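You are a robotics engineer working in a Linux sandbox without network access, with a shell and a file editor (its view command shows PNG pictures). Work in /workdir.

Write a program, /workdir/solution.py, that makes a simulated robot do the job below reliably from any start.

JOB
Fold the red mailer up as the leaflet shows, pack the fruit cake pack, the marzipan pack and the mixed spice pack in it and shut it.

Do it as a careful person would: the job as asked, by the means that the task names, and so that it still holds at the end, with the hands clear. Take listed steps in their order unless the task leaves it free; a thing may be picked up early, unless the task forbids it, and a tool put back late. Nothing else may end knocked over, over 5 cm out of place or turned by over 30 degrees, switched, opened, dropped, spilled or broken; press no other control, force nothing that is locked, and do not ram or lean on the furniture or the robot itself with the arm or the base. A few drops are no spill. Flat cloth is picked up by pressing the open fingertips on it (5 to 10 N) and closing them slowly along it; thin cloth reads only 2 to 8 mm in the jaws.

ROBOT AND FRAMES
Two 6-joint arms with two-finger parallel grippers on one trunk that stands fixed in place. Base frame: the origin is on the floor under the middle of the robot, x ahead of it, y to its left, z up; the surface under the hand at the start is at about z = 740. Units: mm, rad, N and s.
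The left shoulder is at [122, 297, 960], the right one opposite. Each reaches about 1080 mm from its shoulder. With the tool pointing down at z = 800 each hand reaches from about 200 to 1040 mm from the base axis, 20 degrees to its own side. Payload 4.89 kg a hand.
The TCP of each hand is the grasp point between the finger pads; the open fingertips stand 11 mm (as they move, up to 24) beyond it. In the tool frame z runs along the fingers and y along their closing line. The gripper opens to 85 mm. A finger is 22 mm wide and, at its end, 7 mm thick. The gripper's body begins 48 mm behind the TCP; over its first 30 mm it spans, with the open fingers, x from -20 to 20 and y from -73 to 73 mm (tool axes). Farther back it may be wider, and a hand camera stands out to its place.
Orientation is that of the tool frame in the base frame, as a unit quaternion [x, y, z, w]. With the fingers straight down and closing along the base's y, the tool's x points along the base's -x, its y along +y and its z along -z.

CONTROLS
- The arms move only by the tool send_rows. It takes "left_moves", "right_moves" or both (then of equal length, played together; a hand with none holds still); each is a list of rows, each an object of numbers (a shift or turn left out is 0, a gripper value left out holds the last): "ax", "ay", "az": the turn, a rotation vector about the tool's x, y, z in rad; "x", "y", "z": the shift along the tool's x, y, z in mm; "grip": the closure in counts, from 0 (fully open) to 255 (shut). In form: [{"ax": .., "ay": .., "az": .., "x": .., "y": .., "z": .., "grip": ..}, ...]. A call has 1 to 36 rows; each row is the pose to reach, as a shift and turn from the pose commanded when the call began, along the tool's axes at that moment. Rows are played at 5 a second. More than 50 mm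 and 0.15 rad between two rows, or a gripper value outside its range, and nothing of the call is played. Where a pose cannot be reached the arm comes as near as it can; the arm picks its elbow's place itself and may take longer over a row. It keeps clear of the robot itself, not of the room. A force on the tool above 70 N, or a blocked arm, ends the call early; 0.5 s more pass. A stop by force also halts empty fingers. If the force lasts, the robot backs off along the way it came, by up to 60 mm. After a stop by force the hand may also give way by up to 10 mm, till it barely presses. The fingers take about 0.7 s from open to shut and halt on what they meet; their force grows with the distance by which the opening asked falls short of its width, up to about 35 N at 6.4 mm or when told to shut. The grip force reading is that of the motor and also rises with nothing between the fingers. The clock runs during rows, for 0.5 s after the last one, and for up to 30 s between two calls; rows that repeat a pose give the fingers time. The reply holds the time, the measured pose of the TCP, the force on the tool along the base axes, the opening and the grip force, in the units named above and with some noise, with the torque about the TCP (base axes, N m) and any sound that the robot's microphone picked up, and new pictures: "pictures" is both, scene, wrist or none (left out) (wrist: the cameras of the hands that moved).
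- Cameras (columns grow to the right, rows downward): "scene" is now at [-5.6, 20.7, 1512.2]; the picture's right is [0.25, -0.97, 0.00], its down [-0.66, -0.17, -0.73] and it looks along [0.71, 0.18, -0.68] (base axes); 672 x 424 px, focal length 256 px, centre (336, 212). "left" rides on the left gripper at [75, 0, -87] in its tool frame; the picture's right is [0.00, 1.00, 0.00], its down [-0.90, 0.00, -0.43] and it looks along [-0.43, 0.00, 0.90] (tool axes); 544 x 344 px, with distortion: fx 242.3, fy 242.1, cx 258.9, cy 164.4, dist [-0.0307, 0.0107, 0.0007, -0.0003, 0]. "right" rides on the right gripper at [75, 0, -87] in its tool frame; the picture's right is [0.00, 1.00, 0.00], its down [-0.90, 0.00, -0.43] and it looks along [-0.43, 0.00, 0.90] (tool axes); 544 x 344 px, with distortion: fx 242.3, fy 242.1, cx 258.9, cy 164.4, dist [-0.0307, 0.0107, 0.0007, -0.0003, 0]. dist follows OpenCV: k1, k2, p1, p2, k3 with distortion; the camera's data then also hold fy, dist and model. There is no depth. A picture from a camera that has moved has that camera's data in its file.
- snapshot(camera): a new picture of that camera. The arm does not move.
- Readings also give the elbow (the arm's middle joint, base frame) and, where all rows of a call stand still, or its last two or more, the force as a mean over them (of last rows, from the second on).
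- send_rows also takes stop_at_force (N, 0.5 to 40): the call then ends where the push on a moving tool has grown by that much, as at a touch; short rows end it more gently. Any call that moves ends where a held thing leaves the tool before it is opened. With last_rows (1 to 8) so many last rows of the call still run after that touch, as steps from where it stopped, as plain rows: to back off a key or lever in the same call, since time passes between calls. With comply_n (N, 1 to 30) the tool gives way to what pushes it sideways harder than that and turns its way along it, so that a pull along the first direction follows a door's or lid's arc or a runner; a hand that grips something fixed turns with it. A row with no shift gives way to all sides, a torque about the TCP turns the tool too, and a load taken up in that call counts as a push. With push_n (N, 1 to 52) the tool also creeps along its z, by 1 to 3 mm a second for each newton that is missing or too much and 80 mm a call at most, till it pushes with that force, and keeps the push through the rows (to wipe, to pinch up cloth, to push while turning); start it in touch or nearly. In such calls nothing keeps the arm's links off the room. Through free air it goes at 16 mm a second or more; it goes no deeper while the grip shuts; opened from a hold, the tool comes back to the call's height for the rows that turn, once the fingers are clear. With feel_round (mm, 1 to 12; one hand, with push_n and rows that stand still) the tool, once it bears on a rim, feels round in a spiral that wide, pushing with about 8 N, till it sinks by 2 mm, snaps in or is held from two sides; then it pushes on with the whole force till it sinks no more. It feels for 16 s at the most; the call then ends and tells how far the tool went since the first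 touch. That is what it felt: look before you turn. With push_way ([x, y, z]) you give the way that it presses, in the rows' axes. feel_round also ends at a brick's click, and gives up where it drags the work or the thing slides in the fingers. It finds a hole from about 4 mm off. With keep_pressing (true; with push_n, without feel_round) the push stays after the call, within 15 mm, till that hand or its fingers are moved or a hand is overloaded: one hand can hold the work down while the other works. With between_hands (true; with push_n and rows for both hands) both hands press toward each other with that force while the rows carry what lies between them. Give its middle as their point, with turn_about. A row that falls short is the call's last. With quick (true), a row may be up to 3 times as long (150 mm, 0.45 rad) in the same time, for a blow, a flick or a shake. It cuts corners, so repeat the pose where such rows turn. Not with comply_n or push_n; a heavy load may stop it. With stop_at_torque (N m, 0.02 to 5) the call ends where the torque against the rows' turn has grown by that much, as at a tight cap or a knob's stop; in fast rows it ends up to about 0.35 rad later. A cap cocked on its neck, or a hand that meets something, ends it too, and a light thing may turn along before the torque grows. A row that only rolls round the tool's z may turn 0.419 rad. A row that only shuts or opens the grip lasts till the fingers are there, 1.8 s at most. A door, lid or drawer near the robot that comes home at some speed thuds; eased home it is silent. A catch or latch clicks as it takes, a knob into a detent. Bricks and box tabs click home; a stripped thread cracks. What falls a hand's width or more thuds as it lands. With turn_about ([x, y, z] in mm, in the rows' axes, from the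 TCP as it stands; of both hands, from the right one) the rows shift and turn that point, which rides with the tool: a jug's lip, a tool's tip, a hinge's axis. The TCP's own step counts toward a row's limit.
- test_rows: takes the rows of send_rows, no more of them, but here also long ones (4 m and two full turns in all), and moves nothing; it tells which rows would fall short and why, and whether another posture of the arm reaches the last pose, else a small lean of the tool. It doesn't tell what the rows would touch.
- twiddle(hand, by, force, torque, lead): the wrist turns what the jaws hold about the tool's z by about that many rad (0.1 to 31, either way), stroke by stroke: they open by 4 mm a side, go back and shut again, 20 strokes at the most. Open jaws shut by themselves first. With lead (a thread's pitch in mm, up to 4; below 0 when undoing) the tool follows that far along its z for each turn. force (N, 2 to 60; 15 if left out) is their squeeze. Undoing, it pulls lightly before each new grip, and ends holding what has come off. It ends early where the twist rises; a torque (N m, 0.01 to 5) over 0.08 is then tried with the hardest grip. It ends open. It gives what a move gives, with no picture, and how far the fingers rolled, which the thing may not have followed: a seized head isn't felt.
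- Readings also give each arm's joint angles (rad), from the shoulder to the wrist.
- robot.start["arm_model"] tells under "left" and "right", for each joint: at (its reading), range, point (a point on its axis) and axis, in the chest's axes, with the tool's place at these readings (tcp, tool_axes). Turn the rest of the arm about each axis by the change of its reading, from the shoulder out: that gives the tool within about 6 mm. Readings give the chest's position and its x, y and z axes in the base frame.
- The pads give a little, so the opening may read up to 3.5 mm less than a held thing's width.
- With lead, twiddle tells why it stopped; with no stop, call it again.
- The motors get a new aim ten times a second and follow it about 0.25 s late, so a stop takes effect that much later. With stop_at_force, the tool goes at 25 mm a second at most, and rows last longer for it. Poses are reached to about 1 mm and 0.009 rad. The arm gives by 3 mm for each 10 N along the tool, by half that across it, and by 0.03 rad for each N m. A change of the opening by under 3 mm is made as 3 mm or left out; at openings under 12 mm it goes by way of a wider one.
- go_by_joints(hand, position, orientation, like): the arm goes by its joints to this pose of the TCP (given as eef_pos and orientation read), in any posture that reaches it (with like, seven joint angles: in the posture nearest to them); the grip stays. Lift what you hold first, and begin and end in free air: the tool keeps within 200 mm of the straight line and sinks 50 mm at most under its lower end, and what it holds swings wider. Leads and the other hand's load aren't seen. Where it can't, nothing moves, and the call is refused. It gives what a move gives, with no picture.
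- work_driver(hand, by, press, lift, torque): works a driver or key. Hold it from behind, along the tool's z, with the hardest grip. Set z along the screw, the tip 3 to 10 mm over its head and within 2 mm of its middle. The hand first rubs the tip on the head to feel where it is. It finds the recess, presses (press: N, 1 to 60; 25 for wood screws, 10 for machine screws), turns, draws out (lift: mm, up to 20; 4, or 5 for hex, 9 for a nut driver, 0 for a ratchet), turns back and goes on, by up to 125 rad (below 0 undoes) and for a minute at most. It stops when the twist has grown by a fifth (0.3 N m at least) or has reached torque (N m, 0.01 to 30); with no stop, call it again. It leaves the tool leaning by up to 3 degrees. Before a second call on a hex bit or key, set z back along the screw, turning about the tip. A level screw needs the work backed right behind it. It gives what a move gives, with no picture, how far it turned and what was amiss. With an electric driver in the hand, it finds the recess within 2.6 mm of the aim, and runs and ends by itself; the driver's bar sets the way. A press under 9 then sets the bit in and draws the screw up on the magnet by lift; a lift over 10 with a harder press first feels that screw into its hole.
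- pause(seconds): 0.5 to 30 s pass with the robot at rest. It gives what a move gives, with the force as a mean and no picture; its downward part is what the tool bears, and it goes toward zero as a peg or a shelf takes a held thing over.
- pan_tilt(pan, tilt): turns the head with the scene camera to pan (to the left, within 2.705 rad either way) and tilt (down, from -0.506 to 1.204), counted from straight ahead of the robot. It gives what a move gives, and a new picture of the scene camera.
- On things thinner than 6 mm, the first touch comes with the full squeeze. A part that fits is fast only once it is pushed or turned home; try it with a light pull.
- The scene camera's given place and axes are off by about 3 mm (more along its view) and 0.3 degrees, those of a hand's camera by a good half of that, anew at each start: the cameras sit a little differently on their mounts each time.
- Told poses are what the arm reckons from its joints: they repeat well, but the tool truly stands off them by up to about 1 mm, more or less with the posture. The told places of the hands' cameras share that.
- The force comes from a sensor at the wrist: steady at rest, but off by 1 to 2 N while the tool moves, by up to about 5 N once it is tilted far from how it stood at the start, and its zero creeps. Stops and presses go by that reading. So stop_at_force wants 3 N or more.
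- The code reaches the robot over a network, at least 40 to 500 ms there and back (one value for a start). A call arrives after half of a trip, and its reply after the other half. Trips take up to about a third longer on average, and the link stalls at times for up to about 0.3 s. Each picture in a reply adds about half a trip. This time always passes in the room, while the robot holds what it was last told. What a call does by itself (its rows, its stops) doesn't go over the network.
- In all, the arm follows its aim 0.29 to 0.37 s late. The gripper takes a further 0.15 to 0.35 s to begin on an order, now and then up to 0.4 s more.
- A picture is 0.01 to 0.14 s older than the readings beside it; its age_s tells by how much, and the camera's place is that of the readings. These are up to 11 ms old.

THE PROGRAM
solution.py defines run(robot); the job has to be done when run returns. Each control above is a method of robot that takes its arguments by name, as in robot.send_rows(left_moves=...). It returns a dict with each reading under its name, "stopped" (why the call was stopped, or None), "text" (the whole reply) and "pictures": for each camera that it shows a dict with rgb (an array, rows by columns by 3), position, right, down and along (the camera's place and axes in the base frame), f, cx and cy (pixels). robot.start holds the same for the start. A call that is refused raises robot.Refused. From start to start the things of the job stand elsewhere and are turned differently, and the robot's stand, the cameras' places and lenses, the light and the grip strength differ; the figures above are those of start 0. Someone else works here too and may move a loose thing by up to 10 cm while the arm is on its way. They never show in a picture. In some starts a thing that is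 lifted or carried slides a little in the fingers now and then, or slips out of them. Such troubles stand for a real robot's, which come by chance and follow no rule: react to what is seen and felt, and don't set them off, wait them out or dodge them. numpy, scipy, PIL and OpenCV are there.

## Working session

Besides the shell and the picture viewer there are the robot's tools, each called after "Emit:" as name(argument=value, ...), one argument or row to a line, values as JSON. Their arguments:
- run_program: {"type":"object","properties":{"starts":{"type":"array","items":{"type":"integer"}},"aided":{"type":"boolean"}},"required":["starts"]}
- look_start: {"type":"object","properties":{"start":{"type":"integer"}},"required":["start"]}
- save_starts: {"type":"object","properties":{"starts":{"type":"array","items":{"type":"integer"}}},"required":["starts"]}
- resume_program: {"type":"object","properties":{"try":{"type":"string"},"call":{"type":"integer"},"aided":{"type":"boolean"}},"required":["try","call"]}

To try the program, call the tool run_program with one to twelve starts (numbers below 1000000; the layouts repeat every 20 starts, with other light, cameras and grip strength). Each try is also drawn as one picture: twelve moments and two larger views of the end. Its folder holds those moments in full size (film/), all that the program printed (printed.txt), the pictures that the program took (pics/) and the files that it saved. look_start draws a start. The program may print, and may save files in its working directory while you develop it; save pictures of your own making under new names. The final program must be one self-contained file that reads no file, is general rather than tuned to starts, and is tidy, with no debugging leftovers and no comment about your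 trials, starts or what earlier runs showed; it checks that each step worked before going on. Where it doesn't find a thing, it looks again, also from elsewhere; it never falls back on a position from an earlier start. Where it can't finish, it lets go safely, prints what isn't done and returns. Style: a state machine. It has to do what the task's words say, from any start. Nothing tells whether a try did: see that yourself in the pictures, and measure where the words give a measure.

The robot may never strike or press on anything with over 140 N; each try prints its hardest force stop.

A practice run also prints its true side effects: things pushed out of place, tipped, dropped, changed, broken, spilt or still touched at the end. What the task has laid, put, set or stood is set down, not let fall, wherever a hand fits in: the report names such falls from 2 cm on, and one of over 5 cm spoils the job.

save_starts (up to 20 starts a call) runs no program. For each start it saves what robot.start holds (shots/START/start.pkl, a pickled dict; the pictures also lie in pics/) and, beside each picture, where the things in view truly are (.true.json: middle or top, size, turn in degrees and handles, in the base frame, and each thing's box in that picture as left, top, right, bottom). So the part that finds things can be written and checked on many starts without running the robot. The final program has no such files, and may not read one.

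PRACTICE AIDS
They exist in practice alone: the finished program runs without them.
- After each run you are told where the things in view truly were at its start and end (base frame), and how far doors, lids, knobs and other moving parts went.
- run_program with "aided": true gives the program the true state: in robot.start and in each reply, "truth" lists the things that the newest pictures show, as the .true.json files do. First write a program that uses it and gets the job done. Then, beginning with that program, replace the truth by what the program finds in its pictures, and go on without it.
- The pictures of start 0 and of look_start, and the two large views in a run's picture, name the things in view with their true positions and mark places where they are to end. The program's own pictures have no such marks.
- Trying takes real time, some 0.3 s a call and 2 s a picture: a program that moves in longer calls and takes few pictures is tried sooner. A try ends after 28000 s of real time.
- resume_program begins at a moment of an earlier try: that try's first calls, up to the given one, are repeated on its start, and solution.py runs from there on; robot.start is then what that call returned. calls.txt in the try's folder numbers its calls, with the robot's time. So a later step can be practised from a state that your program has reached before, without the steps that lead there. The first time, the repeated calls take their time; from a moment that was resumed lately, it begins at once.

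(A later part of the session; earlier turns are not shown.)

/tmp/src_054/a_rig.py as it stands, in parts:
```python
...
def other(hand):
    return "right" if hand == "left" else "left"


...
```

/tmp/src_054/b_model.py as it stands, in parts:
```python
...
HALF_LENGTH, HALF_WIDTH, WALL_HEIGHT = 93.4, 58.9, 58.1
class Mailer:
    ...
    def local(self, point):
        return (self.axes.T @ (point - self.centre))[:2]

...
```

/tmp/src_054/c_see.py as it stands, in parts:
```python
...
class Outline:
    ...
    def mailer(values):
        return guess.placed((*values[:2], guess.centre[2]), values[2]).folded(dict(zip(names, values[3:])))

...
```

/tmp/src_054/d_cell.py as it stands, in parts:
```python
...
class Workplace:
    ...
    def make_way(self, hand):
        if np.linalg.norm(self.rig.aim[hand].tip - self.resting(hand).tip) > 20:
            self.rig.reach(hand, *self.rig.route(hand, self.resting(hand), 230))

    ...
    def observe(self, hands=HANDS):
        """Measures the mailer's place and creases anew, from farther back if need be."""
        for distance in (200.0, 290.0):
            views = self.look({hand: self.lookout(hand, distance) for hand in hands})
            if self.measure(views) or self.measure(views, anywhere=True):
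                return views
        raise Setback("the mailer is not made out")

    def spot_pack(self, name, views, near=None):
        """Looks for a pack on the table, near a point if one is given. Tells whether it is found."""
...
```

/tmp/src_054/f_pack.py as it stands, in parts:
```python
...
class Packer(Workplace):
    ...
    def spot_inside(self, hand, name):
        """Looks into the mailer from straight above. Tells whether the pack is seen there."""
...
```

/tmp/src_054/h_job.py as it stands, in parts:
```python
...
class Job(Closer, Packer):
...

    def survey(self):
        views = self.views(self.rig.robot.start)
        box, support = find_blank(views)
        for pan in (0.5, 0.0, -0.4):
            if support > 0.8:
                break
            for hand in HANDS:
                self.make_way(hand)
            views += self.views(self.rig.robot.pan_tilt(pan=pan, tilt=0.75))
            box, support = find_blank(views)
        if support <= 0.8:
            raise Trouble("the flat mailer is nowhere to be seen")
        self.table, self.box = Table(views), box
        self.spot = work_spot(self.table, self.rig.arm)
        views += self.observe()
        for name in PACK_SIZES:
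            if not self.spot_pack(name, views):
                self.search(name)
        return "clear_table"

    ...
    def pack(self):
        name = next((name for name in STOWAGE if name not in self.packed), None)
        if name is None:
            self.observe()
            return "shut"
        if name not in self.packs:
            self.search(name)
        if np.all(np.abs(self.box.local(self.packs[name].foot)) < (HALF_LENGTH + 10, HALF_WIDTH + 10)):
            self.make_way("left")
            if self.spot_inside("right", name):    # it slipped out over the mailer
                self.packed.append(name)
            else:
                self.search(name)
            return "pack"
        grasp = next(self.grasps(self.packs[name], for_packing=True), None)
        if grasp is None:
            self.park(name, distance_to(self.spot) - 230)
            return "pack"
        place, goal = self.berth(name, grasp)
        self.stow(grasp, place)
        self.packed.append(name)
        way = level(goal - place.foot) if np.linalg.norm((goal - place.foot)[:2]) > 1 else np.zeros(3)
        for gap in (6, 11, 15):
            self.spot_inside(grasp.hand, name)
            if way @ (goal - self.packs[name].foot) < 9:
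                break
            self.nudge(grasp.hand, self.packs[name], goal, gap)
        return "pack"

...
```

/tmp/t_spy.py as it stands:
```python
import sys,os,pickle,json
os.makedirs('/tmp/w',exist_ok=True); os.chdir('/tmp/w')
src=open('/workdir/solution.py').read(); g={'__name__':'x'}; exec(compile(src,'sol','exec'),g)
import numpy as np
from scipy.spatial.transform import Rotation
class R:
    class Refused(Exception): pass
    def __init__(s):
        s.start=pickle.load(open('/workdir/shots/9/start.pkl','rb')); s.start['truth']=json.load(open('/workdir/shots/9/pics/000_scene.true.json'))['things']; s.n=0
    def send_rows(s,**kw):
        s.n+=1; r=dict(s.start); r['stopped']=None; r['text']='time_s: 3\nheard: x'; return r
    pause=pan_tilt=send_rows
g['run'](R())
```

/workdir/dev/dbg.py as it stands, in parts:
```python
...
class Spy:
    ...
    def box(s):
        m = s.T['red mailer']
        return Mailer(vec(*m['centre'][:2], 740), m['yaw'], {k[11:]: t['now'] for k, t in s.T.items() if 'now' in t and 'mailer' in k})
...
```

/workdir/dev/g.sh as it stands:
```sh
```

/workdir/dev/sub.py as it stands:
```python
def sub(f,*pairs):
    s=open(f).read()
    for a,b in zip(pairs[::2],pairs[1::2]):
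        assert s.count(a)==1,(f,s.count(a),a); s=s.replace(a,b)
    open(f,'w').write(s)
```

View /workdir/runs/054_start23/film.png

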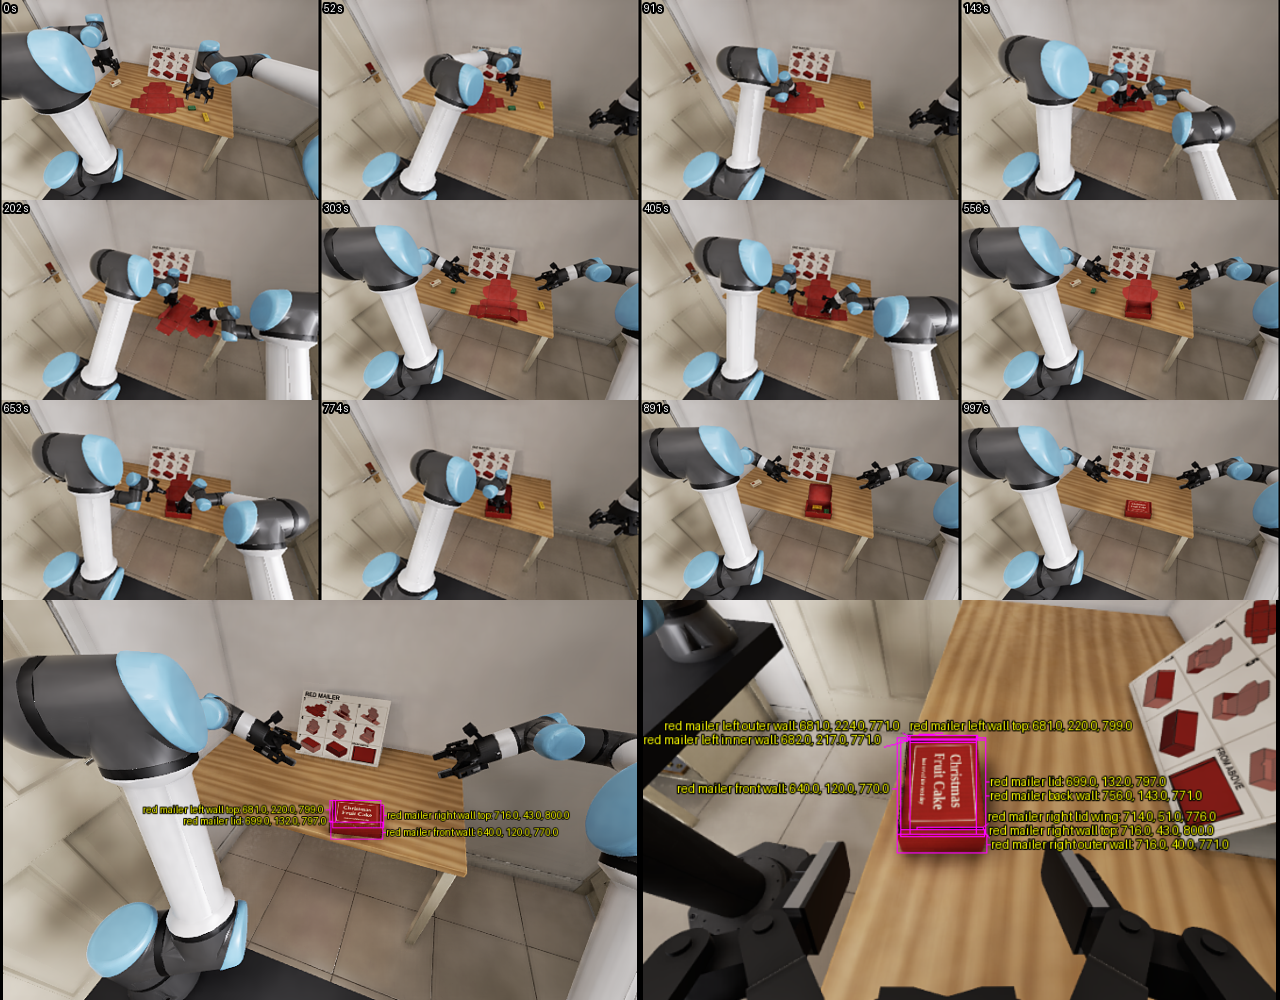

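```bash
cd /workdir; python3 - <<'E'
import sys; sys.path.insert(0,'dev')
from sub import sub
sub('src/h_job.py',
'''        if np.all(np.abs(self.box.local(self.packs[name].foot)) < (HALF_LENGTH + 10, HALF_WIDTH + 10)):
            self.make_way("left")''',
'''        if self.over_tray(name):
            self.make_way("left")''',
'''        for gap in (6, 11, 15):
            self.spot_inside(grasp.hand, name)
            if way''',
'''        for gap in (6, 11, 15):
            if not self.spot_inside(grasp.hand, name) and self.left_outside(name):
                self.packed.remove(name)
                break
            if way''',
'''    def survey(self):''',
'''    def over_tray(self, name):
        return np.all(np.abs(self.box.local(self.packs[name].foot)) < (HALF_LENGTH + 10, HALF_WIDTH + 10))

    def left_outside(self, name):
        """Looks again from the sides for a pack that is not seen in the mailer. Tells whether it lies on the table."""
        inside = self.packs[name]
        if self.spot_pack(name, self.observe()) and not self.over_tray(name):
            return True
        self.packs[name] = inside
        return False

    def survey(self):''')
E
sed -n '/def pack/,/def shut/p' src/h_job.py
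```

```text
    def pack(self):
        name = next((name for name in STOWAGE if name not in self.packed), None)
        if name is None:
            self.observe()
            return "shut"
        if name not in self.packs:
            self.search(name)
        if self.over_tray(name):
            self.make_way("left")
            if self.spot_inside("right", name):    # it slipped out over the mailer
                self.packed.append(name)
            else:
                self.search(name)
            return "pack"
        grasp = next(self.grasps(self.packs[name], for_packing=True), None)
        if grasp is None:
            self.park(name, distance_to(self.spot) - 230)
            return "pack"
        place, goal = self.berth(name, grasp)
        self.stow(grasp, place)
        self.packed.append(name)
        way = level(goal - place.foot) if np.linalg.norm((goal - place.foot)[:2]) > 1 else np.zeros(3)
        for gap in (6, 11, 15):
            if not self.spot_inside(grasp.hand, name) and self.left_outside(name):
                self.packed.remove(name)
                break
            if way @ (goal - self.packs[name].foot) < 9:
                break
            self.nudge(grasp.hand, self.packs[name], goal, gap)
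        return "pack"

    def shut(self):
```

```bash
cd /workdir; python3 - <<'E'
import sys; sys.path.insert(0,'dev')
from sub import sub
sub('src/h_job.py',
'''            if not self.spot_inside(grasp.hand, name) and self.left_outside(name):''',
'''            if not self.is_packed(grasp.hand, name):''',
'''    def left_outside(self, name):
        """Looks again from the sides for a pack that is not seen in the mailer. Tells whether it lies on the table."""
        inside = self.packs[name]
        if self.spot_pack(name, self.observe()) and not self.over_tray(name):
            return True
        self.packs[name] = inside
        return False
''',
'''    def is_packed(self, hand, name):
        """Checks on a pack that was set down in the mailer. If it is not seen there, the table is looked over for it."""
        inside = self.packs[name]
        if not self.spot_inside(hand, name):
            if self.spot_pack(name, self.observe()) and not self.over_tray(name):
                return False
            self.packs[name] = inside
            self.make_way(other(hand))
            self.spot_inside(hand, name)
        return True
''')
E
bash dev/mk.sh; python3 /tmp/t_spy.py 2>&1 | tail -3; bash dev/g.sh | head -20
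```

```text
Setback in making room round the mailer: the marzipan pack is not in the fingers
abort Setback('the marzipan pack is not in the fingers')
calls 55 time 0.0
0 W [645. 180.] frui:l0/32>[ 615. -210.]e139 marz:l0/0>[ 475. -160.]e74 mixe:l0/0>[375. -60.]e67 drag70 drag52 turn-190 turn15 turn-244 R R R | 1007s 335 calls 48 looks cpu 8
     ['arms 3 lid_flaps/swing_wing/fork', ]
1 W [695. 130.] marz:l180/0>[675. 570.]e45 mixe:l0/20>[830. 775.]e160 drag70 drag70 drag32 turn-124 turn319 turn-244 L L L | 986s 330 calls 47 looks cpu 9
     ['arms 3 lid_flaps/swing_wing/fork']
2 W [685. 140.] marz:r270/20>[ 875. -190.]e80 mixe:r0/0>[ 725. -225.]e60 drag70 drag32 turn221 turn-244 R R L | 930s 315 calls 45 looks cpu 6
     ['arms 3 lid_flaps/swing_wing/fork']
3 W [680. 145.] marz:r0/0>[ 855. -165.]e75 mixe:l180/0>[800. 565.]e195 drag52 turn235 turn-244 L R L | 917s 310 calls 44 looks cpu 6
     ['arms 4 lid_flaps/swing_wing/fork']
4 W [730. 125.] marz:r0/0>[ 870. -165.]e75 mixe:l180/0>[735. 525.]e70 drag70 drag70 turn59 turn-244 L R L | 945s 319 calls 45 looks cpu 9
     ['arms 3 lid_flaps/swing_wing/fork']
5 W [725. 125.] marz:l0/0>[820. 585.]e150 mixe:l0/0>[700. 530.]e40 turn284 turn-244 L L L | 888s 300 calls 43 looks cpu 4
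     ['arms 3 lid_flaps/swing_wing/fork']
6 W [695. 130.] marz:l180/0>[870. 600.]e235 mixe:l0/32>[815. 715.]e165 drag70 turn223 turn-244 L L L | 914s 307 calls 44 looks cpu 5
     ['arms 3 lid_flaps/swing_wing/fork']
7 W [650. 170.] marz:l180/0>[385. -20.]e56 mixe:r180/0>[ 725. -175.]e217 turn321 turn-244 R R L | 885s 302 calls 43 looks cpu 5
     ['arms 3 lid_flaps/swing_wing/fork',  'right leaf 42 ears/fold_ear']
8 W [640. 185.] frui:l180/0>[ 615. -205.]e133 marz:l0/0>[ 490. -165.]e77 mixe:l180/0>[375. -65.]e63 drag70 drag70 drag32 turn135 turn-244 R R R | 1012s 337 calls 48 looks cpu 7
     ['arms 3 lid_flaps/swing_wing/fork']
9 W [690. 135.] marz:l0/0>[680. 550.]e55 mixe:l0/0>[900. 530.]e285 turn-15 turn-244 L L L | 895s 303 calls 43 looks cpu 4
     ['arms 3 lid_flaps/swing_wing/fork']
```

Emit:
run_program(
  starts=[41,42,44,46,50,54,56,57,58,59,60,67],
  aided=false,
)

```text
start 41: the program ran to its end; ended at 1129 s after 331 calls; force stops 0; side effects: none; picture: runs/055_start41/film.png
truly, at the start (base frame, mm): red mailer middle [826.0, 331.0, 741.0], turned -30.0 degrees; fruit cake pack middle [763.0, 662.0, 755.0], turned 138.0 degrees; red mailer inside top [828.0, 335.0, 743.0], turned -30.0 degrees; marzipan pack middle [669.0, 51.0, 749.0], turned -53.0 degrees; mixed spice pack middle [891.0, 15.0, 750.0], turned 153.0 degrees; red mailer left inner wall middle [664.0, 425.0, 741.0], turned to 0.0 degrees (shut 90.0, open 0.0); red mailer left wall top middle [692.0, 409.0, 741.0], turned to 0.0 degrees (shut 90.0, open 0.0); red mailer left outer wall middle [720.0, 393.0, 741.0], turned to -0.0 degrees (shut 90.0, open 0.0); red mailer left back ear middle [769.0, 465.0, 741.0], turned to 0.0 degrees (shut 90.0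, open 0.0)
truly, at the end (base frame, mm): red mailer right wall top middle [702.0, 69.0, 800.0], turned to 87.9 degrees (shut 90.0, open 0.0); red mailer left wall top middle [667.0, 246.0, 800.0], turned to 89.4 degrees (shut 90.0, open 0.0); red mailer right outer wall middle [703.0, 66.0, 771.0], turned to 89.5 degrees (shut 90.0, open 0.0); red mailer left outer wall middle [666.0, 249.0, 771.0], turned to 89.5 degrees (shut 90.0, open 0.0); red mailer left lid wing middle [669.0, 239.0, 776.0], turned to 88.9 degrees (shut 90.0, open 0.0); red mailer right lid wing middle [701.0, 78.0, 776.0], turned to 91.9 degrees (shut 90.0, open 0.0); red mailer right inner wall middle [701.0, 73.0, 771.0], turned to 91.4 degrees (shut 90.0, open 0.0); red mailer left inner wall middle [668.0, 242.0, 771.0], turned to 89.9 degrees (shut 90.0, open 0.0); red mailer lid middle [685.0, 158.0, 797.0], turned to 91.5 degrees (shut 90.0, open 0.0); red mailer back wall middle [742.0, 169.0, 771.0], turned to 90.8 degrees (shut 90.0, open 0.0); red mailer front wall middle [626.0, 146.0, 770.0], turned to 89.3 degrees (shut 90.0, open 0.0)
truly, parts that move: red mailer left inner wall turns from 90 (shut) to 0 (open) degrees: 0 at the start, 0 to 129.7 on the way, 89.9 at the end; red mailer left wall top turns from 90 (shut) to 0 (open) degrees: 0 at the start, 0 to 91.3 on the way, 89.4 at the end; red mailer left outer wall turns from 90 (shut) to 0 (open) degrees: -0 at the start, -0.1 to 95.5 on the way, 89.5 at the end; red mailer left back ear turns from 90 (shut) to 0 (open) degrees: 0 at the start, -14.2 to 156.9 on the way, 89.5 at the end; red mailer left lid wing turns from 90 (shut) to 0 (open) degrees: 0 at the start, -0.3 to 165.3 on the way, 88.9 at the end;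 red mailer right front ear turns from 90 (shut) to 0 (open) degrees: -0 at the start, -44.5 to 159 on the way, 89.5 at the end; red mailer lid turns from 90 (shut) to 0 (open) degrees: -0 at the start, -54.2 to 91.5 on the way, 91.5 at the end; red mailer front wall turns from 90 (shut) to 0 (open) degrees: 0 at the start, 0 to 151 on the way, 89.3 at the end
Setback in making room round the mailer: the marzipan pack is not in the fingers
The mailer is folded, packed and shut.
calls 331 time 1128.8

start 42: the program ran to its end; ended at 1053 s after 305 calls; force stops 0; side effects: none; picture: runs/055_start42/film.png
truly, at the start (base frame, mm): red mailer middle [762.0, 316.0, 741.0], turned -56.0 degrees; fruit cake pack middle [695.0, 689.0, 755.0], turned 133.0 degrees; red mailer inside top [765.0, 318.0, 743.0], turned -56.0 degrees; marzipan pack middle [930.0, -14.0, 749.0], turned -88.0 degrees; mixed spice pack middle [661.0, -1.0, 750.0], turned -169.0 degrees; red mailer left inner wall middle [658.0, 471.0, 741.0], turned to 0.0 degrees (shut 90.0, open 0.0); red mailer left front ear middle [625.0, 364.0, 741.0], turned to -0.0 degrees (shut 90.0, open 0.0); red mailer left wall top middle [675.0, 444.0, 741.0], turned to 0.0 degrees (shut 90.0, open 0.0); red mailer left outer wall middle [694.0, 418.0, 741.0], turned to -0.0 degrees (shut 90.0, open 0.0); red mailer left back ear middle [769.0, 461.0, 741.0], turned to 0.0 degrees (shut 90.0, open 0.0); red mailer front wall middle [689.0, 267.0, 741.0], turned to 0.0 degrees (shut 90.0, open 0.0); red mailer right front ear middle [755.0, 171.0, 741.0], turned to -0.0 degrees (shut 90.0, open 0.0); red mailer left lid wing middle [850.0, 500.0, 741.0], turned to 0.0 degrees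 (shut 90.0, open 0.0); red mailer back wall middle [835.0, 365.0, 741.0], turned to -0.0 degrees (shut 90.0, open 0.0); red mailer right inner wall middle [867.0, 161.0, 741.0], turned to 0.0 degrees (shut 90.0, open 0.0); red mailer right wall top middle [849.0, 188.0, 741.0], turned to 0.0 degrees (shut 90.0, open 0.0)
truly, at the end (base frame, mm): red mailer left wall top middle [675.0, 232.0, 799.0], turned to 91.1 degrees (shut 90.0, open 0.0); red mailer right wall top middle [711.0, 56.0, 799.0], turned to 90.7 degrees (shut 90.0, open 0.0); red mailer left outer wall middle [674.0, 236.0, 771.0], turned to 89.5 degrees (shut 90.0, open 0.0); red mailer left lid wing middle [677.0, 224.0, 776.0], turned to 89.8 degrees (shut 90.0, open 0.0); red mailer right outer wall middle [712.0, 52.0, 771.0], turned to 89.5 degrees (shut 90.0, open 0.0); red mailer left inner wall middle [676.0, 229.0, 771.0], turned to 88.2 degrees (shut 90.0, open 0.0); red mailer right lid wing middle [710.0, 64.0, 776.0], turned to 90.0 degrees (shut 90.0, open 0.0); red mailer right inner wall middle [710.0, 59.0, 771.0], turned to 88.6 degrees (shut 90.0, open 0.0); red mailer lid middle [694.0, 144.0, 797.0], turned to 91.5 degrees (shut 90.0, open 0.0); red mailer back wall middle [750.0, 156.0, 771.0], turned to 90.8 degrees (shut 90.0, open 0.0); red mailer front wall middle [635.0, 132.0, 770.0], turned to 89.4 degrees (shut 90.0, open 0.0)
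truly, parts that move: red mailer left inner wall turns from 90 (shut) to 0 (open) degrees: 0 at the start, 0 to 130.3 on the way, 88.2 at the end; red mailer left front ear turns from 90 (shut) to 0 (open) degrees: -0 at the start, -29.3 to 161.5 on the way, 89.5 at the end; red mailer left wall top turns from 90 (shut) to 0 (open) degrees: 0 at the start, 0 to 93 on the way, 91.1 at the end; red mailer left outer wall turns from 90 (shut) to 0 (open) degrees: -0 at the start, -0.1 to 98 on the way, 89.5 at the end; red mailer left back ear turns from 90 (shut) to 0 (open) degrees: 0 at the start, -9.6 to 160.9 on the way, 89.5 at the end; red mailer front wall turns from 90 (shut) to 0 (open) degrees: 0 at the start, 0 to 147.3 on the way, 89.4 at the end; red mailer right front ear turns from 90 (shut) to 0 (open) degrees: -0 at the start, -29.3 to 155.2 on the way, 89.5 at the end; red mailer left lid wing turns from 90 (shut) to 0 (open) degrees: 0 at the start, 0 to 154 on the way, 89.8 at the end
The mailer is folded, packed and shut.
calls 305 time 1052.2

start 44: the program ran to its end; ended at 941 s after 314 calls; force stops 0; side effects: none; picture: runs/055_start44/film.png
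truly, at the start (base frame, mm): red mailer middle [912.0, 280.0, 741.0], turned 106.0 degrees; fruit cake pack middle [794.0, 687.0, 755.0], turned -163.0 degrees; red mailer inside top [909.0, 279.0, 743.0], turned 106.0 degrees; marzipan pack middle [899.0, -90.0, 749.0], turned -139.0 degrees; mixed spice pack middle [812.0, -54.0, 750.0], turned 17.0 degrees; red mailer right lid wing middle [715.0, 332.0, 741.0], turned to 0.0 degrees (shut 90.0, open 0.0); red mailer tuck flap middle [665.0, 211.0, 741.0], turned to -0.0 degrees (shut 90.0, open 0.0); red mailer lid middle [744.0, 233.0, 741.0], turned to -0.0 degrees (shut 90.0, open 0.0); red mailer left lid wing middle [771.0, 133.0, 741.0], turned to 0.0 degrees (shut 90.0, open 0.0); red mailer right back ear middle [798.0, 368.0, 741.0], turned to 0.0 degrees (shut 90.0, open 0.0)
truly, at the end (base frame, mm): red mailer left wall top middle [721.0, 217.0, 799.0], turned to 91.3 degrees (shut 90.0, open 0.0); red mailer right wall top middle [754.0, 39.0, 799.0], turned to 91.9 degrees (shut 90.0, open 0.0); red mailer left outer wall middle [721.0, 220.0, 771.0], turned to 89.5 degrees (shut 90.0, open 0.0); red mailer left lid wing middle [723.0, 209.0, 776.0], turned to 88.9 degrees (shut 90.0, open 0.0); red mailer left inner wall middle [722.0, 213.0, 771.0], turned to 88.0 degrees (shut 90.0, open 0.0); red mailer right outer wall middle [754.0, 36.0, 771.0], turned to 89.5 degrees (shut 90.0, open 0.0); red mailer right lid wing middle [753.0, 47.0, 776.0], turned to 89.0 degrees (shut 90.0, open 0.0); red mailer right inner wall middle [753.0, 43.0, 771.0], turned to 87.4 degrees (shut 90.0, open 0.0); red mailer lid middle [738.0, 128.0, 797.0], turned to 91.5 degrees (shut 90.0, open 0.0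); red mailer front wall middle [679.0, 118.0, 770.0], turned to 89.6 degrees (shut 90.0, open 0.0); red mailer back wall middle [795.0, 138.0, 771.0], turned to 90.8 degrees (shut 90.0, open 0.0)
truly, parts that move: red mailer right lid wing turns from 90 (shut) to 0 (open) degrees: 0 at the start, 0 to 153.5 on the way, 89 at the end; red mailer tuck flap turns from 90 (shut) to 0 (open) degrees: -0 at the start, -0 to 109 on the way, 88 at the end; red mailer lid turns from 90 (shut) to 0 (open) degrees: -0 at the start, -50.7 to 91.5 on the way, 91.5 at the end; red mailer left lid wing turns from 90 (shut) to 0 (open) degrees: 0 at the start, 0 to 152.7 on the way, 88.9 at the end; red mailer right back ear turns from 90 (shut) to 0 (open) degrees: 0 at the start, -9.7 to 157.5 on the way, 89.5 at the end; red mailer right inner wall turns from 90 (shut) to 0 (open) degrees: 0 at the start, 0 to 132.5 on the way, 87.4 at the end; red mailer right wall top turns from 90 (shut) to 0 (open) degrees: 0 at the start, 0 to 94 on the way, 91.9 at the end; red mailer left back ear turns from 90 (shut) to 0 (open) degrees: 0 at the start, -9.7 to 161.2 on the way, 89.5 at the end
The mailer is folded, packed and shut.
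calls 314 time 941.0

start 46: the program ran to its end; ended at 44 s after 12 calls; force stops 0; side effects: none; picture: runs/055_start46/film.png
truly, at the start (base frame, mm): red mailer middle [747.0, 296.0, 741.0], turned -58.0 degrees; fruit cake pack middle [741.0, 609.0, 755.0], turned 31.0 degrees; red mailer inside top [751.0, 298.0, 743.0], turned -58.0 degrees; marzipan pack middle [695.0, 4.0, 749.0], turned -84.0 degrees; mixed spice pack middle [1021.0, 125.0, 750.0], turned 134.0 degrees; red mailer right front ear middle [735.0, 152.0, 741.0], turned to -0.0 degrees (shut 90.0, open 0.0); red mailer left inner wall middle [649.0, 455.0, 741.0], turned to 0.0 degrees (shut 90.0, open 0.0); red mailer left wall top middle [666.0, 428.0, 741.0], turned to 0.0 degrees (shut 90.0, open 0.0); red mailer left front ear middle [612.0, 349.0, 741.0], turned to -0.0 degrees (shut 90.0, open 0.0); red mailer front wall middle [673.0, 250.0, 741.0], turned to 0.0 degrees (shut 90.0, open 0.0); red mailer left outer wall middle [683.0, 400.0, 741.0], turned to -0.0 degrees (shut 90.0, open 0.0); red mailer right wall top middle [829.0, 165.0, 741.0], turned to 0.0 degrees (shut 90.0, open 0.0); red mailer right inner wall middle [846.0, 138.0, 741.0], turned to 0.0 degrees (shut 90.0, open 0.0); red mailer right outer wall middle [812.0, 192.0, 741.0], turned to -0.0 degrees (shut 90.0, open 0.0); red mailer left back ear middle [760.0, 441.0, 741.0], turned to 0.0 degrees (shut 90.0, open 0.0); red mailer left lid wing middle [842.0, 477.0, 741.0], turned to 0.0 degrees (shut 90.0, open 0.0)
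truly, at the end (base frame, mm): red mailer middle [747.0, 296.0, 741.0], turned -58.0 degrees; fruit cake pack middle [741.0, 609.0, 755.0], turned 31.0 degrees; red mailer inside top [751.0, 298.0, 743.0], turned -58.0 degrees; marzipan pack middle [695.0, 4.0, 749.0], turned -84.0 degrees; mixed spice pack middle [1021.0, 125.0, 750.0], turned 134.0 degrees; red mailer left front ear middle [612.0, 349.0, 741.0], turned to -0.0 degrees (shut 90.0, open 0.0); red mailer left inner wall middle [649.0, 455.0, 741.0], turned to 0.0 degrees (shut 90.0, open 0.0); red mailer left wall top middle [666.0, 428.0, 741.0], turned to 0.0 degrees (shut 90.0, open 0.0); red mailer left outer wall middle [683.0, 400.0, 741.0], turned to -0.0 degrees (shut 90.0, open 0.0); red mailer front wall middle [673.0, 250.0, 741.0], turned to 0.0 degrees (shut 90.0, open 0.0); red mailer left back ear middle [760.0, 441.0, 741.0], turned to 0.0 degrees (shut 90.0, open 0.0); red mailer right front ear middle [735.0, 152.0, 741.0], turned to -0.0 degrees (shut 90.0, open 0.0); red mailer back wall middle [822.0, 343.0, 741.0], turned to -0.0 degrees (shut 90.0, open 0.0)
truly, parts that move: red mailer right front ear turns from 90 (shut) to 0 (open) degrees: -0 at the start, -0 to -0 on the way, -0 at the end; red mailer left inner wall turns from 90 (shut) to 0 (open) degrees: 0 at the start, 0 to 0 on the way, 0 at the end; red mailer left wall top turns from 90 (shut) to 0 (open) degrees: 0 at the start, 0 to 0 on the way, 0 at the end; red mailer left front ear turns from 90 (shut) to 0 (open) degrees: -0 at the start, -0 to -0 on the way, -0 at the end; red mailer front wall turns from 90 (shut) to 0 (open) degrees: 0 at the start, 0 to 0 on the way, 0 at the end; red mailer left outer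 wall turns from 90 (shut) to 0 (open) degrees: -0 at the start, -0 to -0 on the way, -0 at the end; red mailer right wall top turns from 90 (shut) to 0 (open) degrees: 0 at the start, 0 to 0 on the way, 0 at the end; red mailer right inner wall turns from 90 (shut) to 0 (open) degrees: 0 at the start, 0 to 0 on the way, 0 at the end
Stopped because the mixed spice pack is nowhere to be seen. Not done: finding the mailer and the packs, making room round the mailer, drawing the mailer within reach, folding the front wall, moving the mailer to the work spot, folding the back wall, turning the mailer to the front, folding the ears, raising the outer walls, locking the inner walls, folding the lid's wings and tuck flap, packing, shutting the lid.
calls 12 time 43.6

start 50: the program ran to its end; ended at 993 s after 303 calls; force stops 0; side effects: none; picture: runs/055_start50/film.png
truly, at the start (base frame, mm): red mailer middle [735.0, 381.0, 741.0], turned -97.0 degrees; fruit cake pack middle [698.0, 713.0, 755.0], turned 86.0 degrees; red mailer inside top [739.0, 381.0, 743.0], turned -97.0 degrees; marzipan pack middle [806.0, 63.0, 749.0], turned 26.0 degrees; mixed spice pack middle [666.0, 43.0, 750.0], turned -84.0 degrees; red mailer right inner wall middle [711.0, 196.0, 741.0], turned to 0.0 degrees (shut 90.0, open 0.0); red mailer left front ear middle [663.0, 507.0, 741.0], turned to -0.0 degrees (shut 90.0, open 0.0); red mailer front wall middle [648.0, 392.0, 741.0], turned to 0.0 degrees (shut 90.0, open 0.0); red mailer right wall top middle [715.0, 227.0, 741.0], turned to 0.0 degrees (shut 90.0, open 0.0); red mailer right front ear middle [634.0, 277.0, 741.0], turned to -0.0 degrees (shut 90.0, open 0.0)
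truly, at the end (base frame, mm): red mailer left wall top middle [673.0, 235.0, 800.0], turned to 90.2 degrees (shut 90.0, open 0.0); red mailer right wall top middle [708.0, 57.0, 799.0], turned to 91.4 degrees (shut 90.0, open 0.0); red mailer left outer wall middle [673.0, 238.0, 771.0], turned to 89.5 degrees (shut 90.0, open 0.0); red mailer left lid wing middle [675.0, 227.0, 776.0], turned to 89.2 degrees (shut 90.0, open 0.0); red mailer right outer wall middle [708.0, 54.0, 771.0], turned to 89.5 degrees (shut 90.0, open 0.0); red mailer left inner wall middle [674.0, 231.0, 771.0], turned to 89.1 degrees (shut 90.0, open 0.0); red mailer right lid wing middle [707.0, 65.0, 776.0], turned to 89.0 degrees (shut 90.0, open 0.0); red mailer right inner wall middle [707.0, 61.0, 771.0], turned to 87.9 degrees (shut 90.0, open 0.0); red mailer lid middle [691.0, 146.0, 797.0], turned to 91.4 degrees (shut 90.0, open 0.0); red mailer back wall middle [748.0, 157.0, 771.0], turned to 90.9 degrees (shut 90.0, open 0.0); red mailer front wall middle [632.0, 135.0, 770.0], turned to 89.4 degrees (shut 90.0, open 0.0)
truly, parts that move: red mailer right inner wall turns from 90 (shut) to 0 (open) degrees: 0 at the start, 0 to 131.5 on the way, 87.9 at the end; red mailer left front ear turns from 90 (shut) to 0 (open) degrees: -0 at the start, -41 to 161.8 on the way, 89.5 at the end; red mailer front wall turns from 90 (shut) to 0 (open) degrees: 0 at the start, 0 to 150.1 on the way, 89.4 at the end; red mailer right wall top turns from 90 (shut) to 0 (open) degrees: 0 at the start, 0 to 93.6 on the way, 91.4 at the end; red mailer right front ear turns from 90 (shut) to 0 (open) degrees: -0 at the start, -41 to 157 on the way, 89.5 at the end; red mailer left inner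 wall turns from 90 (shut) to 0 (open) degrees: 0 at the start, 0 to 130.7 on the way, 89.1 at the end; red mailer left wall top turns from 90 (shut) to 0 (open) degrees: 0 at the start, 0 to 92.3 on the way, 90.2 at the end; red mailer right back ear turns from 90 (shut) to 0 (open) degrees: 0 at the start, -12.7 to 159.5 on the way, 89.5 at the end
The mailer is folded, packed and shut.
calls 303 time 992.1

start 54: the program ran to its end; ended at 1005 s after 329 calls; force stops 0; side effects: none; picture: runs/055_start54/film.png
truly, at the start (base frame, mm): red mailer middle [819.0, 316.0, 741.0], turned -151.0 degrees; fruit cake pack middle [909.0, 534.0, 755.0], turned -121.0 degrees; red mailer inside top [821.0, 312.0, 743.0], turned -151.0 degrees; marzipan pack middle [589.0, 142.0, 749.0], turned 91.0 degrees; mixed spice pack middle [695.0, 70.0, 750.0], turned -174.0 degrees; red mailer right front ear middle [676.0, 336.0, 741.0], turned to -0.0 degrees (shut 90.0, open 0.0); red mailer front wall middle [777.0, 393.0, 741.0], turned to 0.0 degrees (shut 90.0, open 0.0); red mailer right inner wall middle [655.0, 226.0, 741.0], turned to 0.0 degrees (shut 90.0, open 0.0); red mailer right wall top middle [683.0, 241.0, 741.0], turned to 0.0 degrees (shut 90.0, open 0.0); red mailer right back ear middle [759.0, 184.0, 741.0], turned to 0.0 degrees (shut 90.0, open 0.0); red mailer right outer wall middle [712.0, 257.0, 741.0], turned to -0.0 degrees (shut 90.0, open 0.0); red mailer right lid wing middle [812.0, 112.0, 741.0], turned to 0.0 degrees (shut 90.0, open 0.0); red mailer left front ear middle [879.0, 447.0, 741.0], turned to -0.0 degrees (shut 90.0, open 0.0)
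truly, at the end (base frame, mm): red mailer left wall top middle [627.0, 258.0, 799.0], turned to 91.7 degrees (shut 90.0, open 0.0); red mailer right wall top middle [662.0, 81.0, 799.0], turned to 92.2 degrees (shut 90.0, open 0.0); red mailer left outer wall middle [627.0, 261.0, 771.0], turned to 89.5 degrees (shut 90.0, open 0.0); red mailer left lid wing middle [629.0, 250.0, 776.0], turned to 89.5 degrees (shut 90.0, open 0.0); red mailer right outer wall middle [663.0, 77.0, 771.0], turned to 89.5 degrees (shut 90.0, open 0.0); red mailer right lid wing middle [661.0, 89.0, 776.0], turned to 90.6 degrees (shut 90.0, open 0.0); red mailer left inner wall middle [628.0, 254.0, 771.0], turned to 87.6 degrees (shut 90.0, open 0.0); red mailer right inner wall middle [661.0, 84.0, 771.0], turned to 87.1 degrees (shut 90.0, open 0.0); red mailer lid middle [645.0, 169.0, 797.0], turned to 91.5 degrees (shut 90.0, open 0.0); red mailer back wall middle [702.0, 180.0, 771.0], turned to 90.8 degrees (shut 90.0, open 0.0); red mailer front wall middle [586.0, 158.0, 770.0], turned to 89.4 degrees (shut 90.0, open 0.0); mailer leaflet middle [1076.0, -15.0, 873.0], turned -135.0 degrees
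truly, parts that move: red mailer right front ear turns from 90 (shut) to 0 (open) degrees: -0 at the start, -40.6 to 155.8 on the way, 89.5 at the end; red mailer front wall turns from 90 (shut) to 0 (open) degrees: 0 at the start, 0 to 150 on the way, 89.4 at the end; red mailer right inner wall turns from 90 (shut) to 0 (open) degrees: 0 at the start, 0 to 132.1 on the way, 87.1 at the end; red mailer right wall top turns from 90 (shut) to 0 (open) degrees: 0 at the start, 0 to 94.5 on the way, 92.2 at the end; red mailer right back ear turns from 90 (shut) to 0 (open) degrees: 0 at the start, -10.2 to 159.2 on the way, 89.5 at the end; red mailer right outer wall turns from 90 (shut) to 0 (open) degrees: -0 at the start, -0.1 to 95 on the way, 89.5 at the end; red mailer right lid wing turns from 90 (shut) to 0 (open) degrees: 0 at the start, 0 to 155.8 on the way, 90.6 at the end; red mailer left front ear turns from 90 (shut) to 0 (open) degrees: -0 at the start, -40.6 to 162.2 on the way, 89.5 at the end
Setback in packing: stopped in row 3 (right hand): the held thing left the tool; the commanded pose is now the measured one
Setback in packing: stopped in row 1 (right hand): the held thing left the tool; the commanded pose is now the measured one
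The mailer is folded, packed and shut.
calls 329 time 1004.7

start 56: the program ran to its end; ended at 951 s after 313 calls; force stops 0; side effects: none; picture: runs/055_start56/film.png
truly, at the start (base frame, mm): red mailer middle [787.0, 350.0, 741.0], turned -76.0 degrees; fruit cake pack middle [763.0, 731.0, 755.0], turned -132.0 degrees; red mailer inside top [791.0, 351.0, 743.0], turned -76.0 degrees; marzipan pack middle [735.0, -83.0, 749.0], turned -39.0 degrees; mixed spice pack middle [820.0, 69.0, 750.0], turned -29.0 degrees; red mailer left front ear middle [674.0, 442.0, 741.0], turned to -0.0 degrees (shut 90.0, open 0.0); red mailer front wall middle [702.0, 329.0, 741.0], turned to 0.0 degrees (shut 90.0, open 0.0); red mailer left wall top middle [749.0, 500.0, 741.0], turned to 0.0 degrees (shut 90.0, open 0.0); red mailer left inner wall middle [741.0, 531.0, 741.0], turned to 0.0 degrees (shut 90.0, open 0.0); red mailer left outer wall middle [757.0, 469.0, 741.0], turned to -0.0 degrees (shut 90.0, open 0.0); red mailer right front ear middle [731.0, 217.0, 741.0], turned to -0.0 degrees (shut 90.0, open 0.0); red mailer left back ear middle [843.0, 484.0, 741.0], turned to 0.0 degrees (shut 90.0, open 0.0)
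truly, at the end (base frame, mm): red mailer left wall top middle [679.0, 224.0, 799.0], turned to 92.2 degrees (shut 90.0, open 0.0); red mailer right wall top middle [714.0, 47.0, 799.0], turned to 92.4 degrees (shut 90.0, open 0.0); red mailer left outer wall middle [678.0, 227.0, 771.0], turned to 89.5 degrees (shut 90.0, open 0.0); red mailer left lid wing middle [681.0, 216.0, 776.0], turned to 89.7 degrees (shut 90.0, open 0.0); red mailer right outer wall middle [714.0, 44.0, 771.0], turned to 89.5 degrees (shut 90.0, open 0.0); red mailer left inner wall middle [679.0, 220.0, 771.0], turned to 87.1 degrees (shut 90.0, open 0.0); red mailer right lid wing middle [713.0, 56.0, 776.0], turned to 90.9 degrees (shut 90.0, open 0.0); red mailer right inner wall middle [713.0, 51.0, 771.0], turned to 86.9 degrees (shut 90.0, open 0.0); red mailer lid middle [697.0, 136.0, 797.0], turned to 91.5 degrees (shut 90.0, open 0.0); red mailer back wall middle [754.0, 147.0, 771.0], turned to 90.8 degrees (shut 90.0, open 0.0); red mailer front wall middle [638.0, 124.0, 770.0], turned to 89.4 degrees (shut 90.0, open 0.0)
truly, parts that move: red mailer left front ear turns from 90 (shut) to 0 (open) degrees: -0 at the start, -45.9 to 162.1 on the way, 89.5 at the end; red mailer front wall turns from 90 (shut) to 0 (open) degrees: 0 at the start, 0 to 151.4 on the way, 89.4 at the end; red mailer left wall top turns from 90 (shut) to 0 (open) degrees: 0 at the start, 0 to 94.3 on the way, 92.2 at the end; red mailer left inner wall turns from 90 (shut) to 0 (open) degrees: 0 at the start, 0 to 130.9 on the way, 87.1 at the end; red mailer left outer wall turns from 90 (shut) to 0 (open) degrees: -0 at the start, -0.1 to 98.9 on the way, 89.5 at the end; red mailer right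 front ear turns from 90 (shut) to 0 (open) degrees: -0 at the start, -45.9 to 156.1 on the way, 89.5 at the end; red mailer left back ear turns from 90 (shut) to 0 (open) degrees: 0 at the start, -12 to 164.8 on the way, 89.5 at the end; red mailer right inner wall turns from 90 (shut) to 0 (open) degrees: 0 at the start, 0 to 130.5 on the way, 86.9 at the end
The mailer is folded, packed and shut.
calls 313 time 950.8

start 57: the program ran to its end; ended at 1046 s after 311 calls; force stops 0; side effects: none; picture: runs/055_start57/film.png
truly, at the start (base frame, mm): red mailer middle [780.0, 335.0, 741.0], turned 151.0 degrees; fruit cake pack middle [736.0, 669.0, 755.0], turned -105.0 degrees; red mailer inside top [778.0, 332.0, 743.0], turned 151.0 degrees; marzipan pack middle [913.0, -13.0, 749.0], turned 43.0 degrees; mixed spice pack middle [751.0, 19.0, 750.0], turned -161.0 degrees; red mailer right inner wall middle [616.0, 425.0, 741.0], turned to 0.0 degrees (shut 90.0, open 0.0); red mailer tuck flap middle [656.0, 110.0, 741.0], turned to -0.0 degrees (shut 90.0, open 0.0); red mailer right wall top middle [644.0, 410.0, 741.0], turned to 0.0 degrees (shut 90.0, open 0.0); red mailer right back ear middle [636.0, 315.0, 741.0], turned to 0.0 degrees (shut 90.0, open 0.0); red mailer right outer wall middle [673.0, 394.0, 741.0], turned to -0.0 degrees (shut 90.0, open 0.0); red mailer right lid wing middle [604.0, 231.0, 741.0], turned to 0.0 degrees (shut 90.0, open 0.0); red mailer lid middle [696.0, 183.0, 741.0], turned to -0.0 degrees (shut 90.0, open 0.0); red mailer right front ear middle [720.0, 467.0, 741.0], turned to -0.0 degrees (shut 90.0, open 0.0); red mailer left lid wing middle [785.0, 131.0, 741.0], turned to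 0.0 degrees (shut 90.0, open 0.0); red mailer back wall middle [737.0, 258.0, 741.0], turned to -0.0 degrees (shut 90.0, open 0.0)
truly, at the end (base frame, mm): red mailer left wall top middle [671.0, 228.0, 799.0], turned to 90.5 degrees (shut 90.0, open 0.0); red mailer right wall top middle [705.0, 51.0, 799.0], turned to 92.5 degrees (shut 90.0, open 0.0); red mailer left outer wall middle [671.0, 231.0, 771.0], turned to 89.5 degrees (shut 90.0, open 0.0); red mailer left lid wing middle [673.0, 220.0, 776.0], turned to 90.1 degrees (shut 90.0, open 0.0); red mailer left inner wall middle [672.0, 224.0, 771.0], turned to 88.8 degrees (shut 90.0, open 0.0); red mailer right outer wall middle [706.0, 47.0, 771.0], turned to 89.5 degrees (shut 90.0, open 0.0); red mailer right lid wing middle [704.0, 58.0, 776.0], turned to 88.9 degrees (shut 90.0, open 0.0); red mailer right inner wall middle [704.0, 54.0, 771.0], turned to 86.8 degrees (shut 90.0, open 0.0); red mailer lid middle [689.0, 139.0, 797.0], turned to 91.4 degrees (shut 90.0, open 0.0); red mailer back wall middle [746.0, 150.0, 771.0], turned to 90.9 degrees (shut 90.0, open 0.0); red mailer front wall middle [630.0, 128.0, 770.0], turned to 89.5 degrees (shut 90.0, open 0.0)
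truly, parts that move: red mailer right inner wall turns from 90 (shut) to 0 (open) degrees: 0 at the start, 0 to 131 on the way, 86.8 at the end; red mailer tuck flap turns from 90 (shut) to 0 (open) degrees: -0 at the start, -0 to 112.1 on the way, 88.1 at the end; red mailer right wall top turns from 90 (shut) to 0 (open) degrees: 0 at the start, 0 to 94.5 on the way, 92.5 at the end; red mailer right back ear turns from 90 (shut) to 0 (open) degrees: 0 at the start, -8.2 to 157.1 on the way, 89.5 at the end; red mailer right outer wall turns from 90 (shut) to 0 (open) degrees: -0 at the start, -0.1 to 96.1 on the way, 89.5 at the end; red mailer right lid wing turns from 90 (shut) to 0 (open) degrees: 0 at the start, 0 to 151.9 on the way, 88.9 at the end; red mailer lid turns from 90 (shut) to 0 (open) degrees: -0 at the start, -51.1 to 91.5 on the way, 91.4 at the end; red mailer right front ear turns from 90 (shut) to 0 (open) degrees: -0 at the start, -50.1 to 157.6 on the way, 89.5 at the end
Setback in packing: stopped in row 12 (left hand): the held thing left the tool; the commanded pose is now the measured one
The mailer is folded, packed and shut.
calls 311 time 1045.0

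start 58: the program ran to its end; ended at 965 s after 314 calls; force stops 0; side effects: none; picture: runs/055_start58/film.png
truly, at the start (base frame, mm): red mailer middle [794.0, 299.0, 741.0], turned -143.0 degrees; fruit cake pack middle [1037.0, 453.0, 755.0], turned -23.0 degrees; red mailer inside top [797.0, 295.0, 743.0], turned -143.0 degrees; marzipan pack middle [631.0, 27.0, 749.0], turned -56.0 degrees; mixed spice pack middle [760.0, 42.0, 750.0], turned 117.0 degrees; red mailer right front ear middle [649.0, 298.0, 741.0], turned to -0.0 degrees (shut 90.0, open 0.0); red mailer front wall middle [741.0, 369.0, 741.0], turned to 0.0 degrees (shut 90.0, open 0.0); red mailer right inner wall middle [646.0, 186.0, 741.0], turned to 0.0 degrees (shut 90.0, open 0.0); red mailer right outer wall middle [697.0, 225.0, 741.0], turned to -0.0 degrees (shut 90.0, open 0.0); red mailer right wall top middle [671.0, 205.0, 741.0], turned to 0.0 degrees (shut 90.0, open 0.0); red mailer right back ear middle [754.0, 159.0, 741.0], turned to 0.0 degrees (shut 90.0, open 0.0); red mailer right lid wing middle [818.0, 96.0, 741.0], turned to 0.0 degrees (shut 90.0, open 0.0); red mailer left front ear middle [834.0, 438.0, 741.0], turned to -0.0 degrees (shut 90.0, open 0.0); red mailer left outer wall middle [892.0, 373.0, 741.0], turned to -0.0 degrees (shut 90.0, open 0.0); red mailer back wall middle [848.0, 228.0, 741.0], turned to -0.0 degrees (shut 90.0, open 0.0)
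truly, at the end (base frame, mm): red mailer left wall top middle [643.0, 263.0, 799.0], turned to 92.2 degrees (shut 90.0, open 0.0); red mailer right wall top middle [678.0, 86.0, 799.0], turned to 91.6 degrees (shut 90.0, open 0.0); red mailer left outer wall middle [642.0, 267.0, 771.0], turned to 89.5 degrees (shut 90.0, open 0.0); red mailer left lid wing middle [645.0, 256.0, 776.0], turned to 89.5 degrees (shut 90.0, open 0.0); red mailer right outer wall middle [679.0, 83.0, 771.0], turned to 89.5 degrees (shut 90.0, open 0.0); red mailer left inner wall middle [644.0, 260.0, 771.0], turned to 87.1 degrees (shut 90.0, open 0.0); red mailer right lid wing middle [677.0, 95.0, 776.0], turned to 90.1 degrees (shut 90.0, open 0.0); red mailer right inner wall middle [678.0, 90.0, 771.0], turned to 87.7 degrees (shut 90.0, open 0.0); red mailer lid middle [661.0, 175.0, 797.0], turned to 91.5 degrees (shut 90.0, open 0.0); red mailer back wall middle [718.0, 186.0, 771.0], turned to 90.8 degrees (shut 90.0, open 0.0); red mailer front wall middle [603.0, 163.0, 770.0], turned to 89.6 degrees (shut 90.0, open 0.0); mailer leaflet middle [1072.0, -22.0, 873.0], turned -133.0 degrees
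truly, parts that move: red mailer right front ear turns from 90 (shut) to 0 (open) degrees: -0 at the start, -29.4 to 159.1 on the way, 89.5 at the end; red mailer front wall turns from 90 (shut) to 0 (open) degrees: 0 at the start, 0 to 147.4 on the way, 89.6 at the end; red mailer right inner wall turns from 90 (shut) to 0 (open) degrees: 0 at the start, 0 to 131 on the way, 87.7 at the end; red mailer right outer wall turns from 90 (shut) to 0 (open) degrees: -0 at the start, -0 to 97.8 on the way, 89.5 at the end; red mailer right wall top turns from 90 (shut) to 0 (open) degrees: 0 at the start, -0.7 to 93.5 on the way, 91.6 at the end; red mailer right back ear turns from 90 (shut) to 0 (open) degrees: 0 at the start, -13.8 to 158.9 on the way, 89.5 at the end; red mailer right lid wing turns from 90 (shut) to 0 (open) degrees: 0 at the start, 0 to 155.3 on the way, 90.1 at the end; red mailer left front ear turns from 90 (shut) to 0 (open) degrees: -0 at the start, -29.4 to 160.5 on the way, 89.5 at the end
Setback in making room round the mailer: the fingers met the marzipan pack
The mailer is folded, packed and shut.
calls 314 time 964.2

start 59: the program ran to its end; ended at 877 s after 294 calls; force stops 0; side effects: none; picture: runs/055_start59/film.png
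truly, at the start (base frame, mm): red mailer middle [719.0, 222.0, 741.0], turned -71.0 degrees; fruit cake pack middle [822.0, 714.0, 755.0], turned 179.0 degrees; red mailer inside top [723.0, 223.0, 743.0], turned -71.0 degrees; marzipan pack middle [919.0, 52.0, 749.0], turned 20.0 degrees; mixed spice pack middle [663.0, -5.0, 750.0], turned -107.0 degrees; red mailer left inner wall middle [659.0, 398.0, 741.0], turned to 0.0 degrees (shut 90.0, open 0.0); red mailer left wall top middle [669.0, 368.0, 741.0], turned to 0.0 degrees (shut 90.0, open 0.0); red mailer left front ear middle [599.0, 304.0, 741.0], turned to -0.0 degrees (shut 90.0, open 0.0); red mailer left outer wall middle [679.0, 338.0, 741.0], turned to -0.0 degrees (shut 90.0, open 0.0); red mailer right front ear middle [674.0, 84.0, 741.0], turned to -0.0 degrees (shut 90.0, open 0.0); red mailer left back ear middle [764.0, 359.0, 741.0], turned to 0.0 degrees (shut 90.0, open 0.0); red mailer right inner wall middle [779.0, 45.0, 741.0], turned to 0.0 degrees (shut 90.0, open 0.0); red mailer right wall top middle [769.0, 75.0, 741.0], turned to 0.0 degrees (shut 90.0, open 0.0); red mailer right outer wall middle [758.0, 106.0, 741.0], turned to -0.0 degrees (shut 90.0, open 0.0); red mailer front wall middle [636.0, 193.0, 741.0], turned to 0.0 degrees (shut 90.0, open 0.0)
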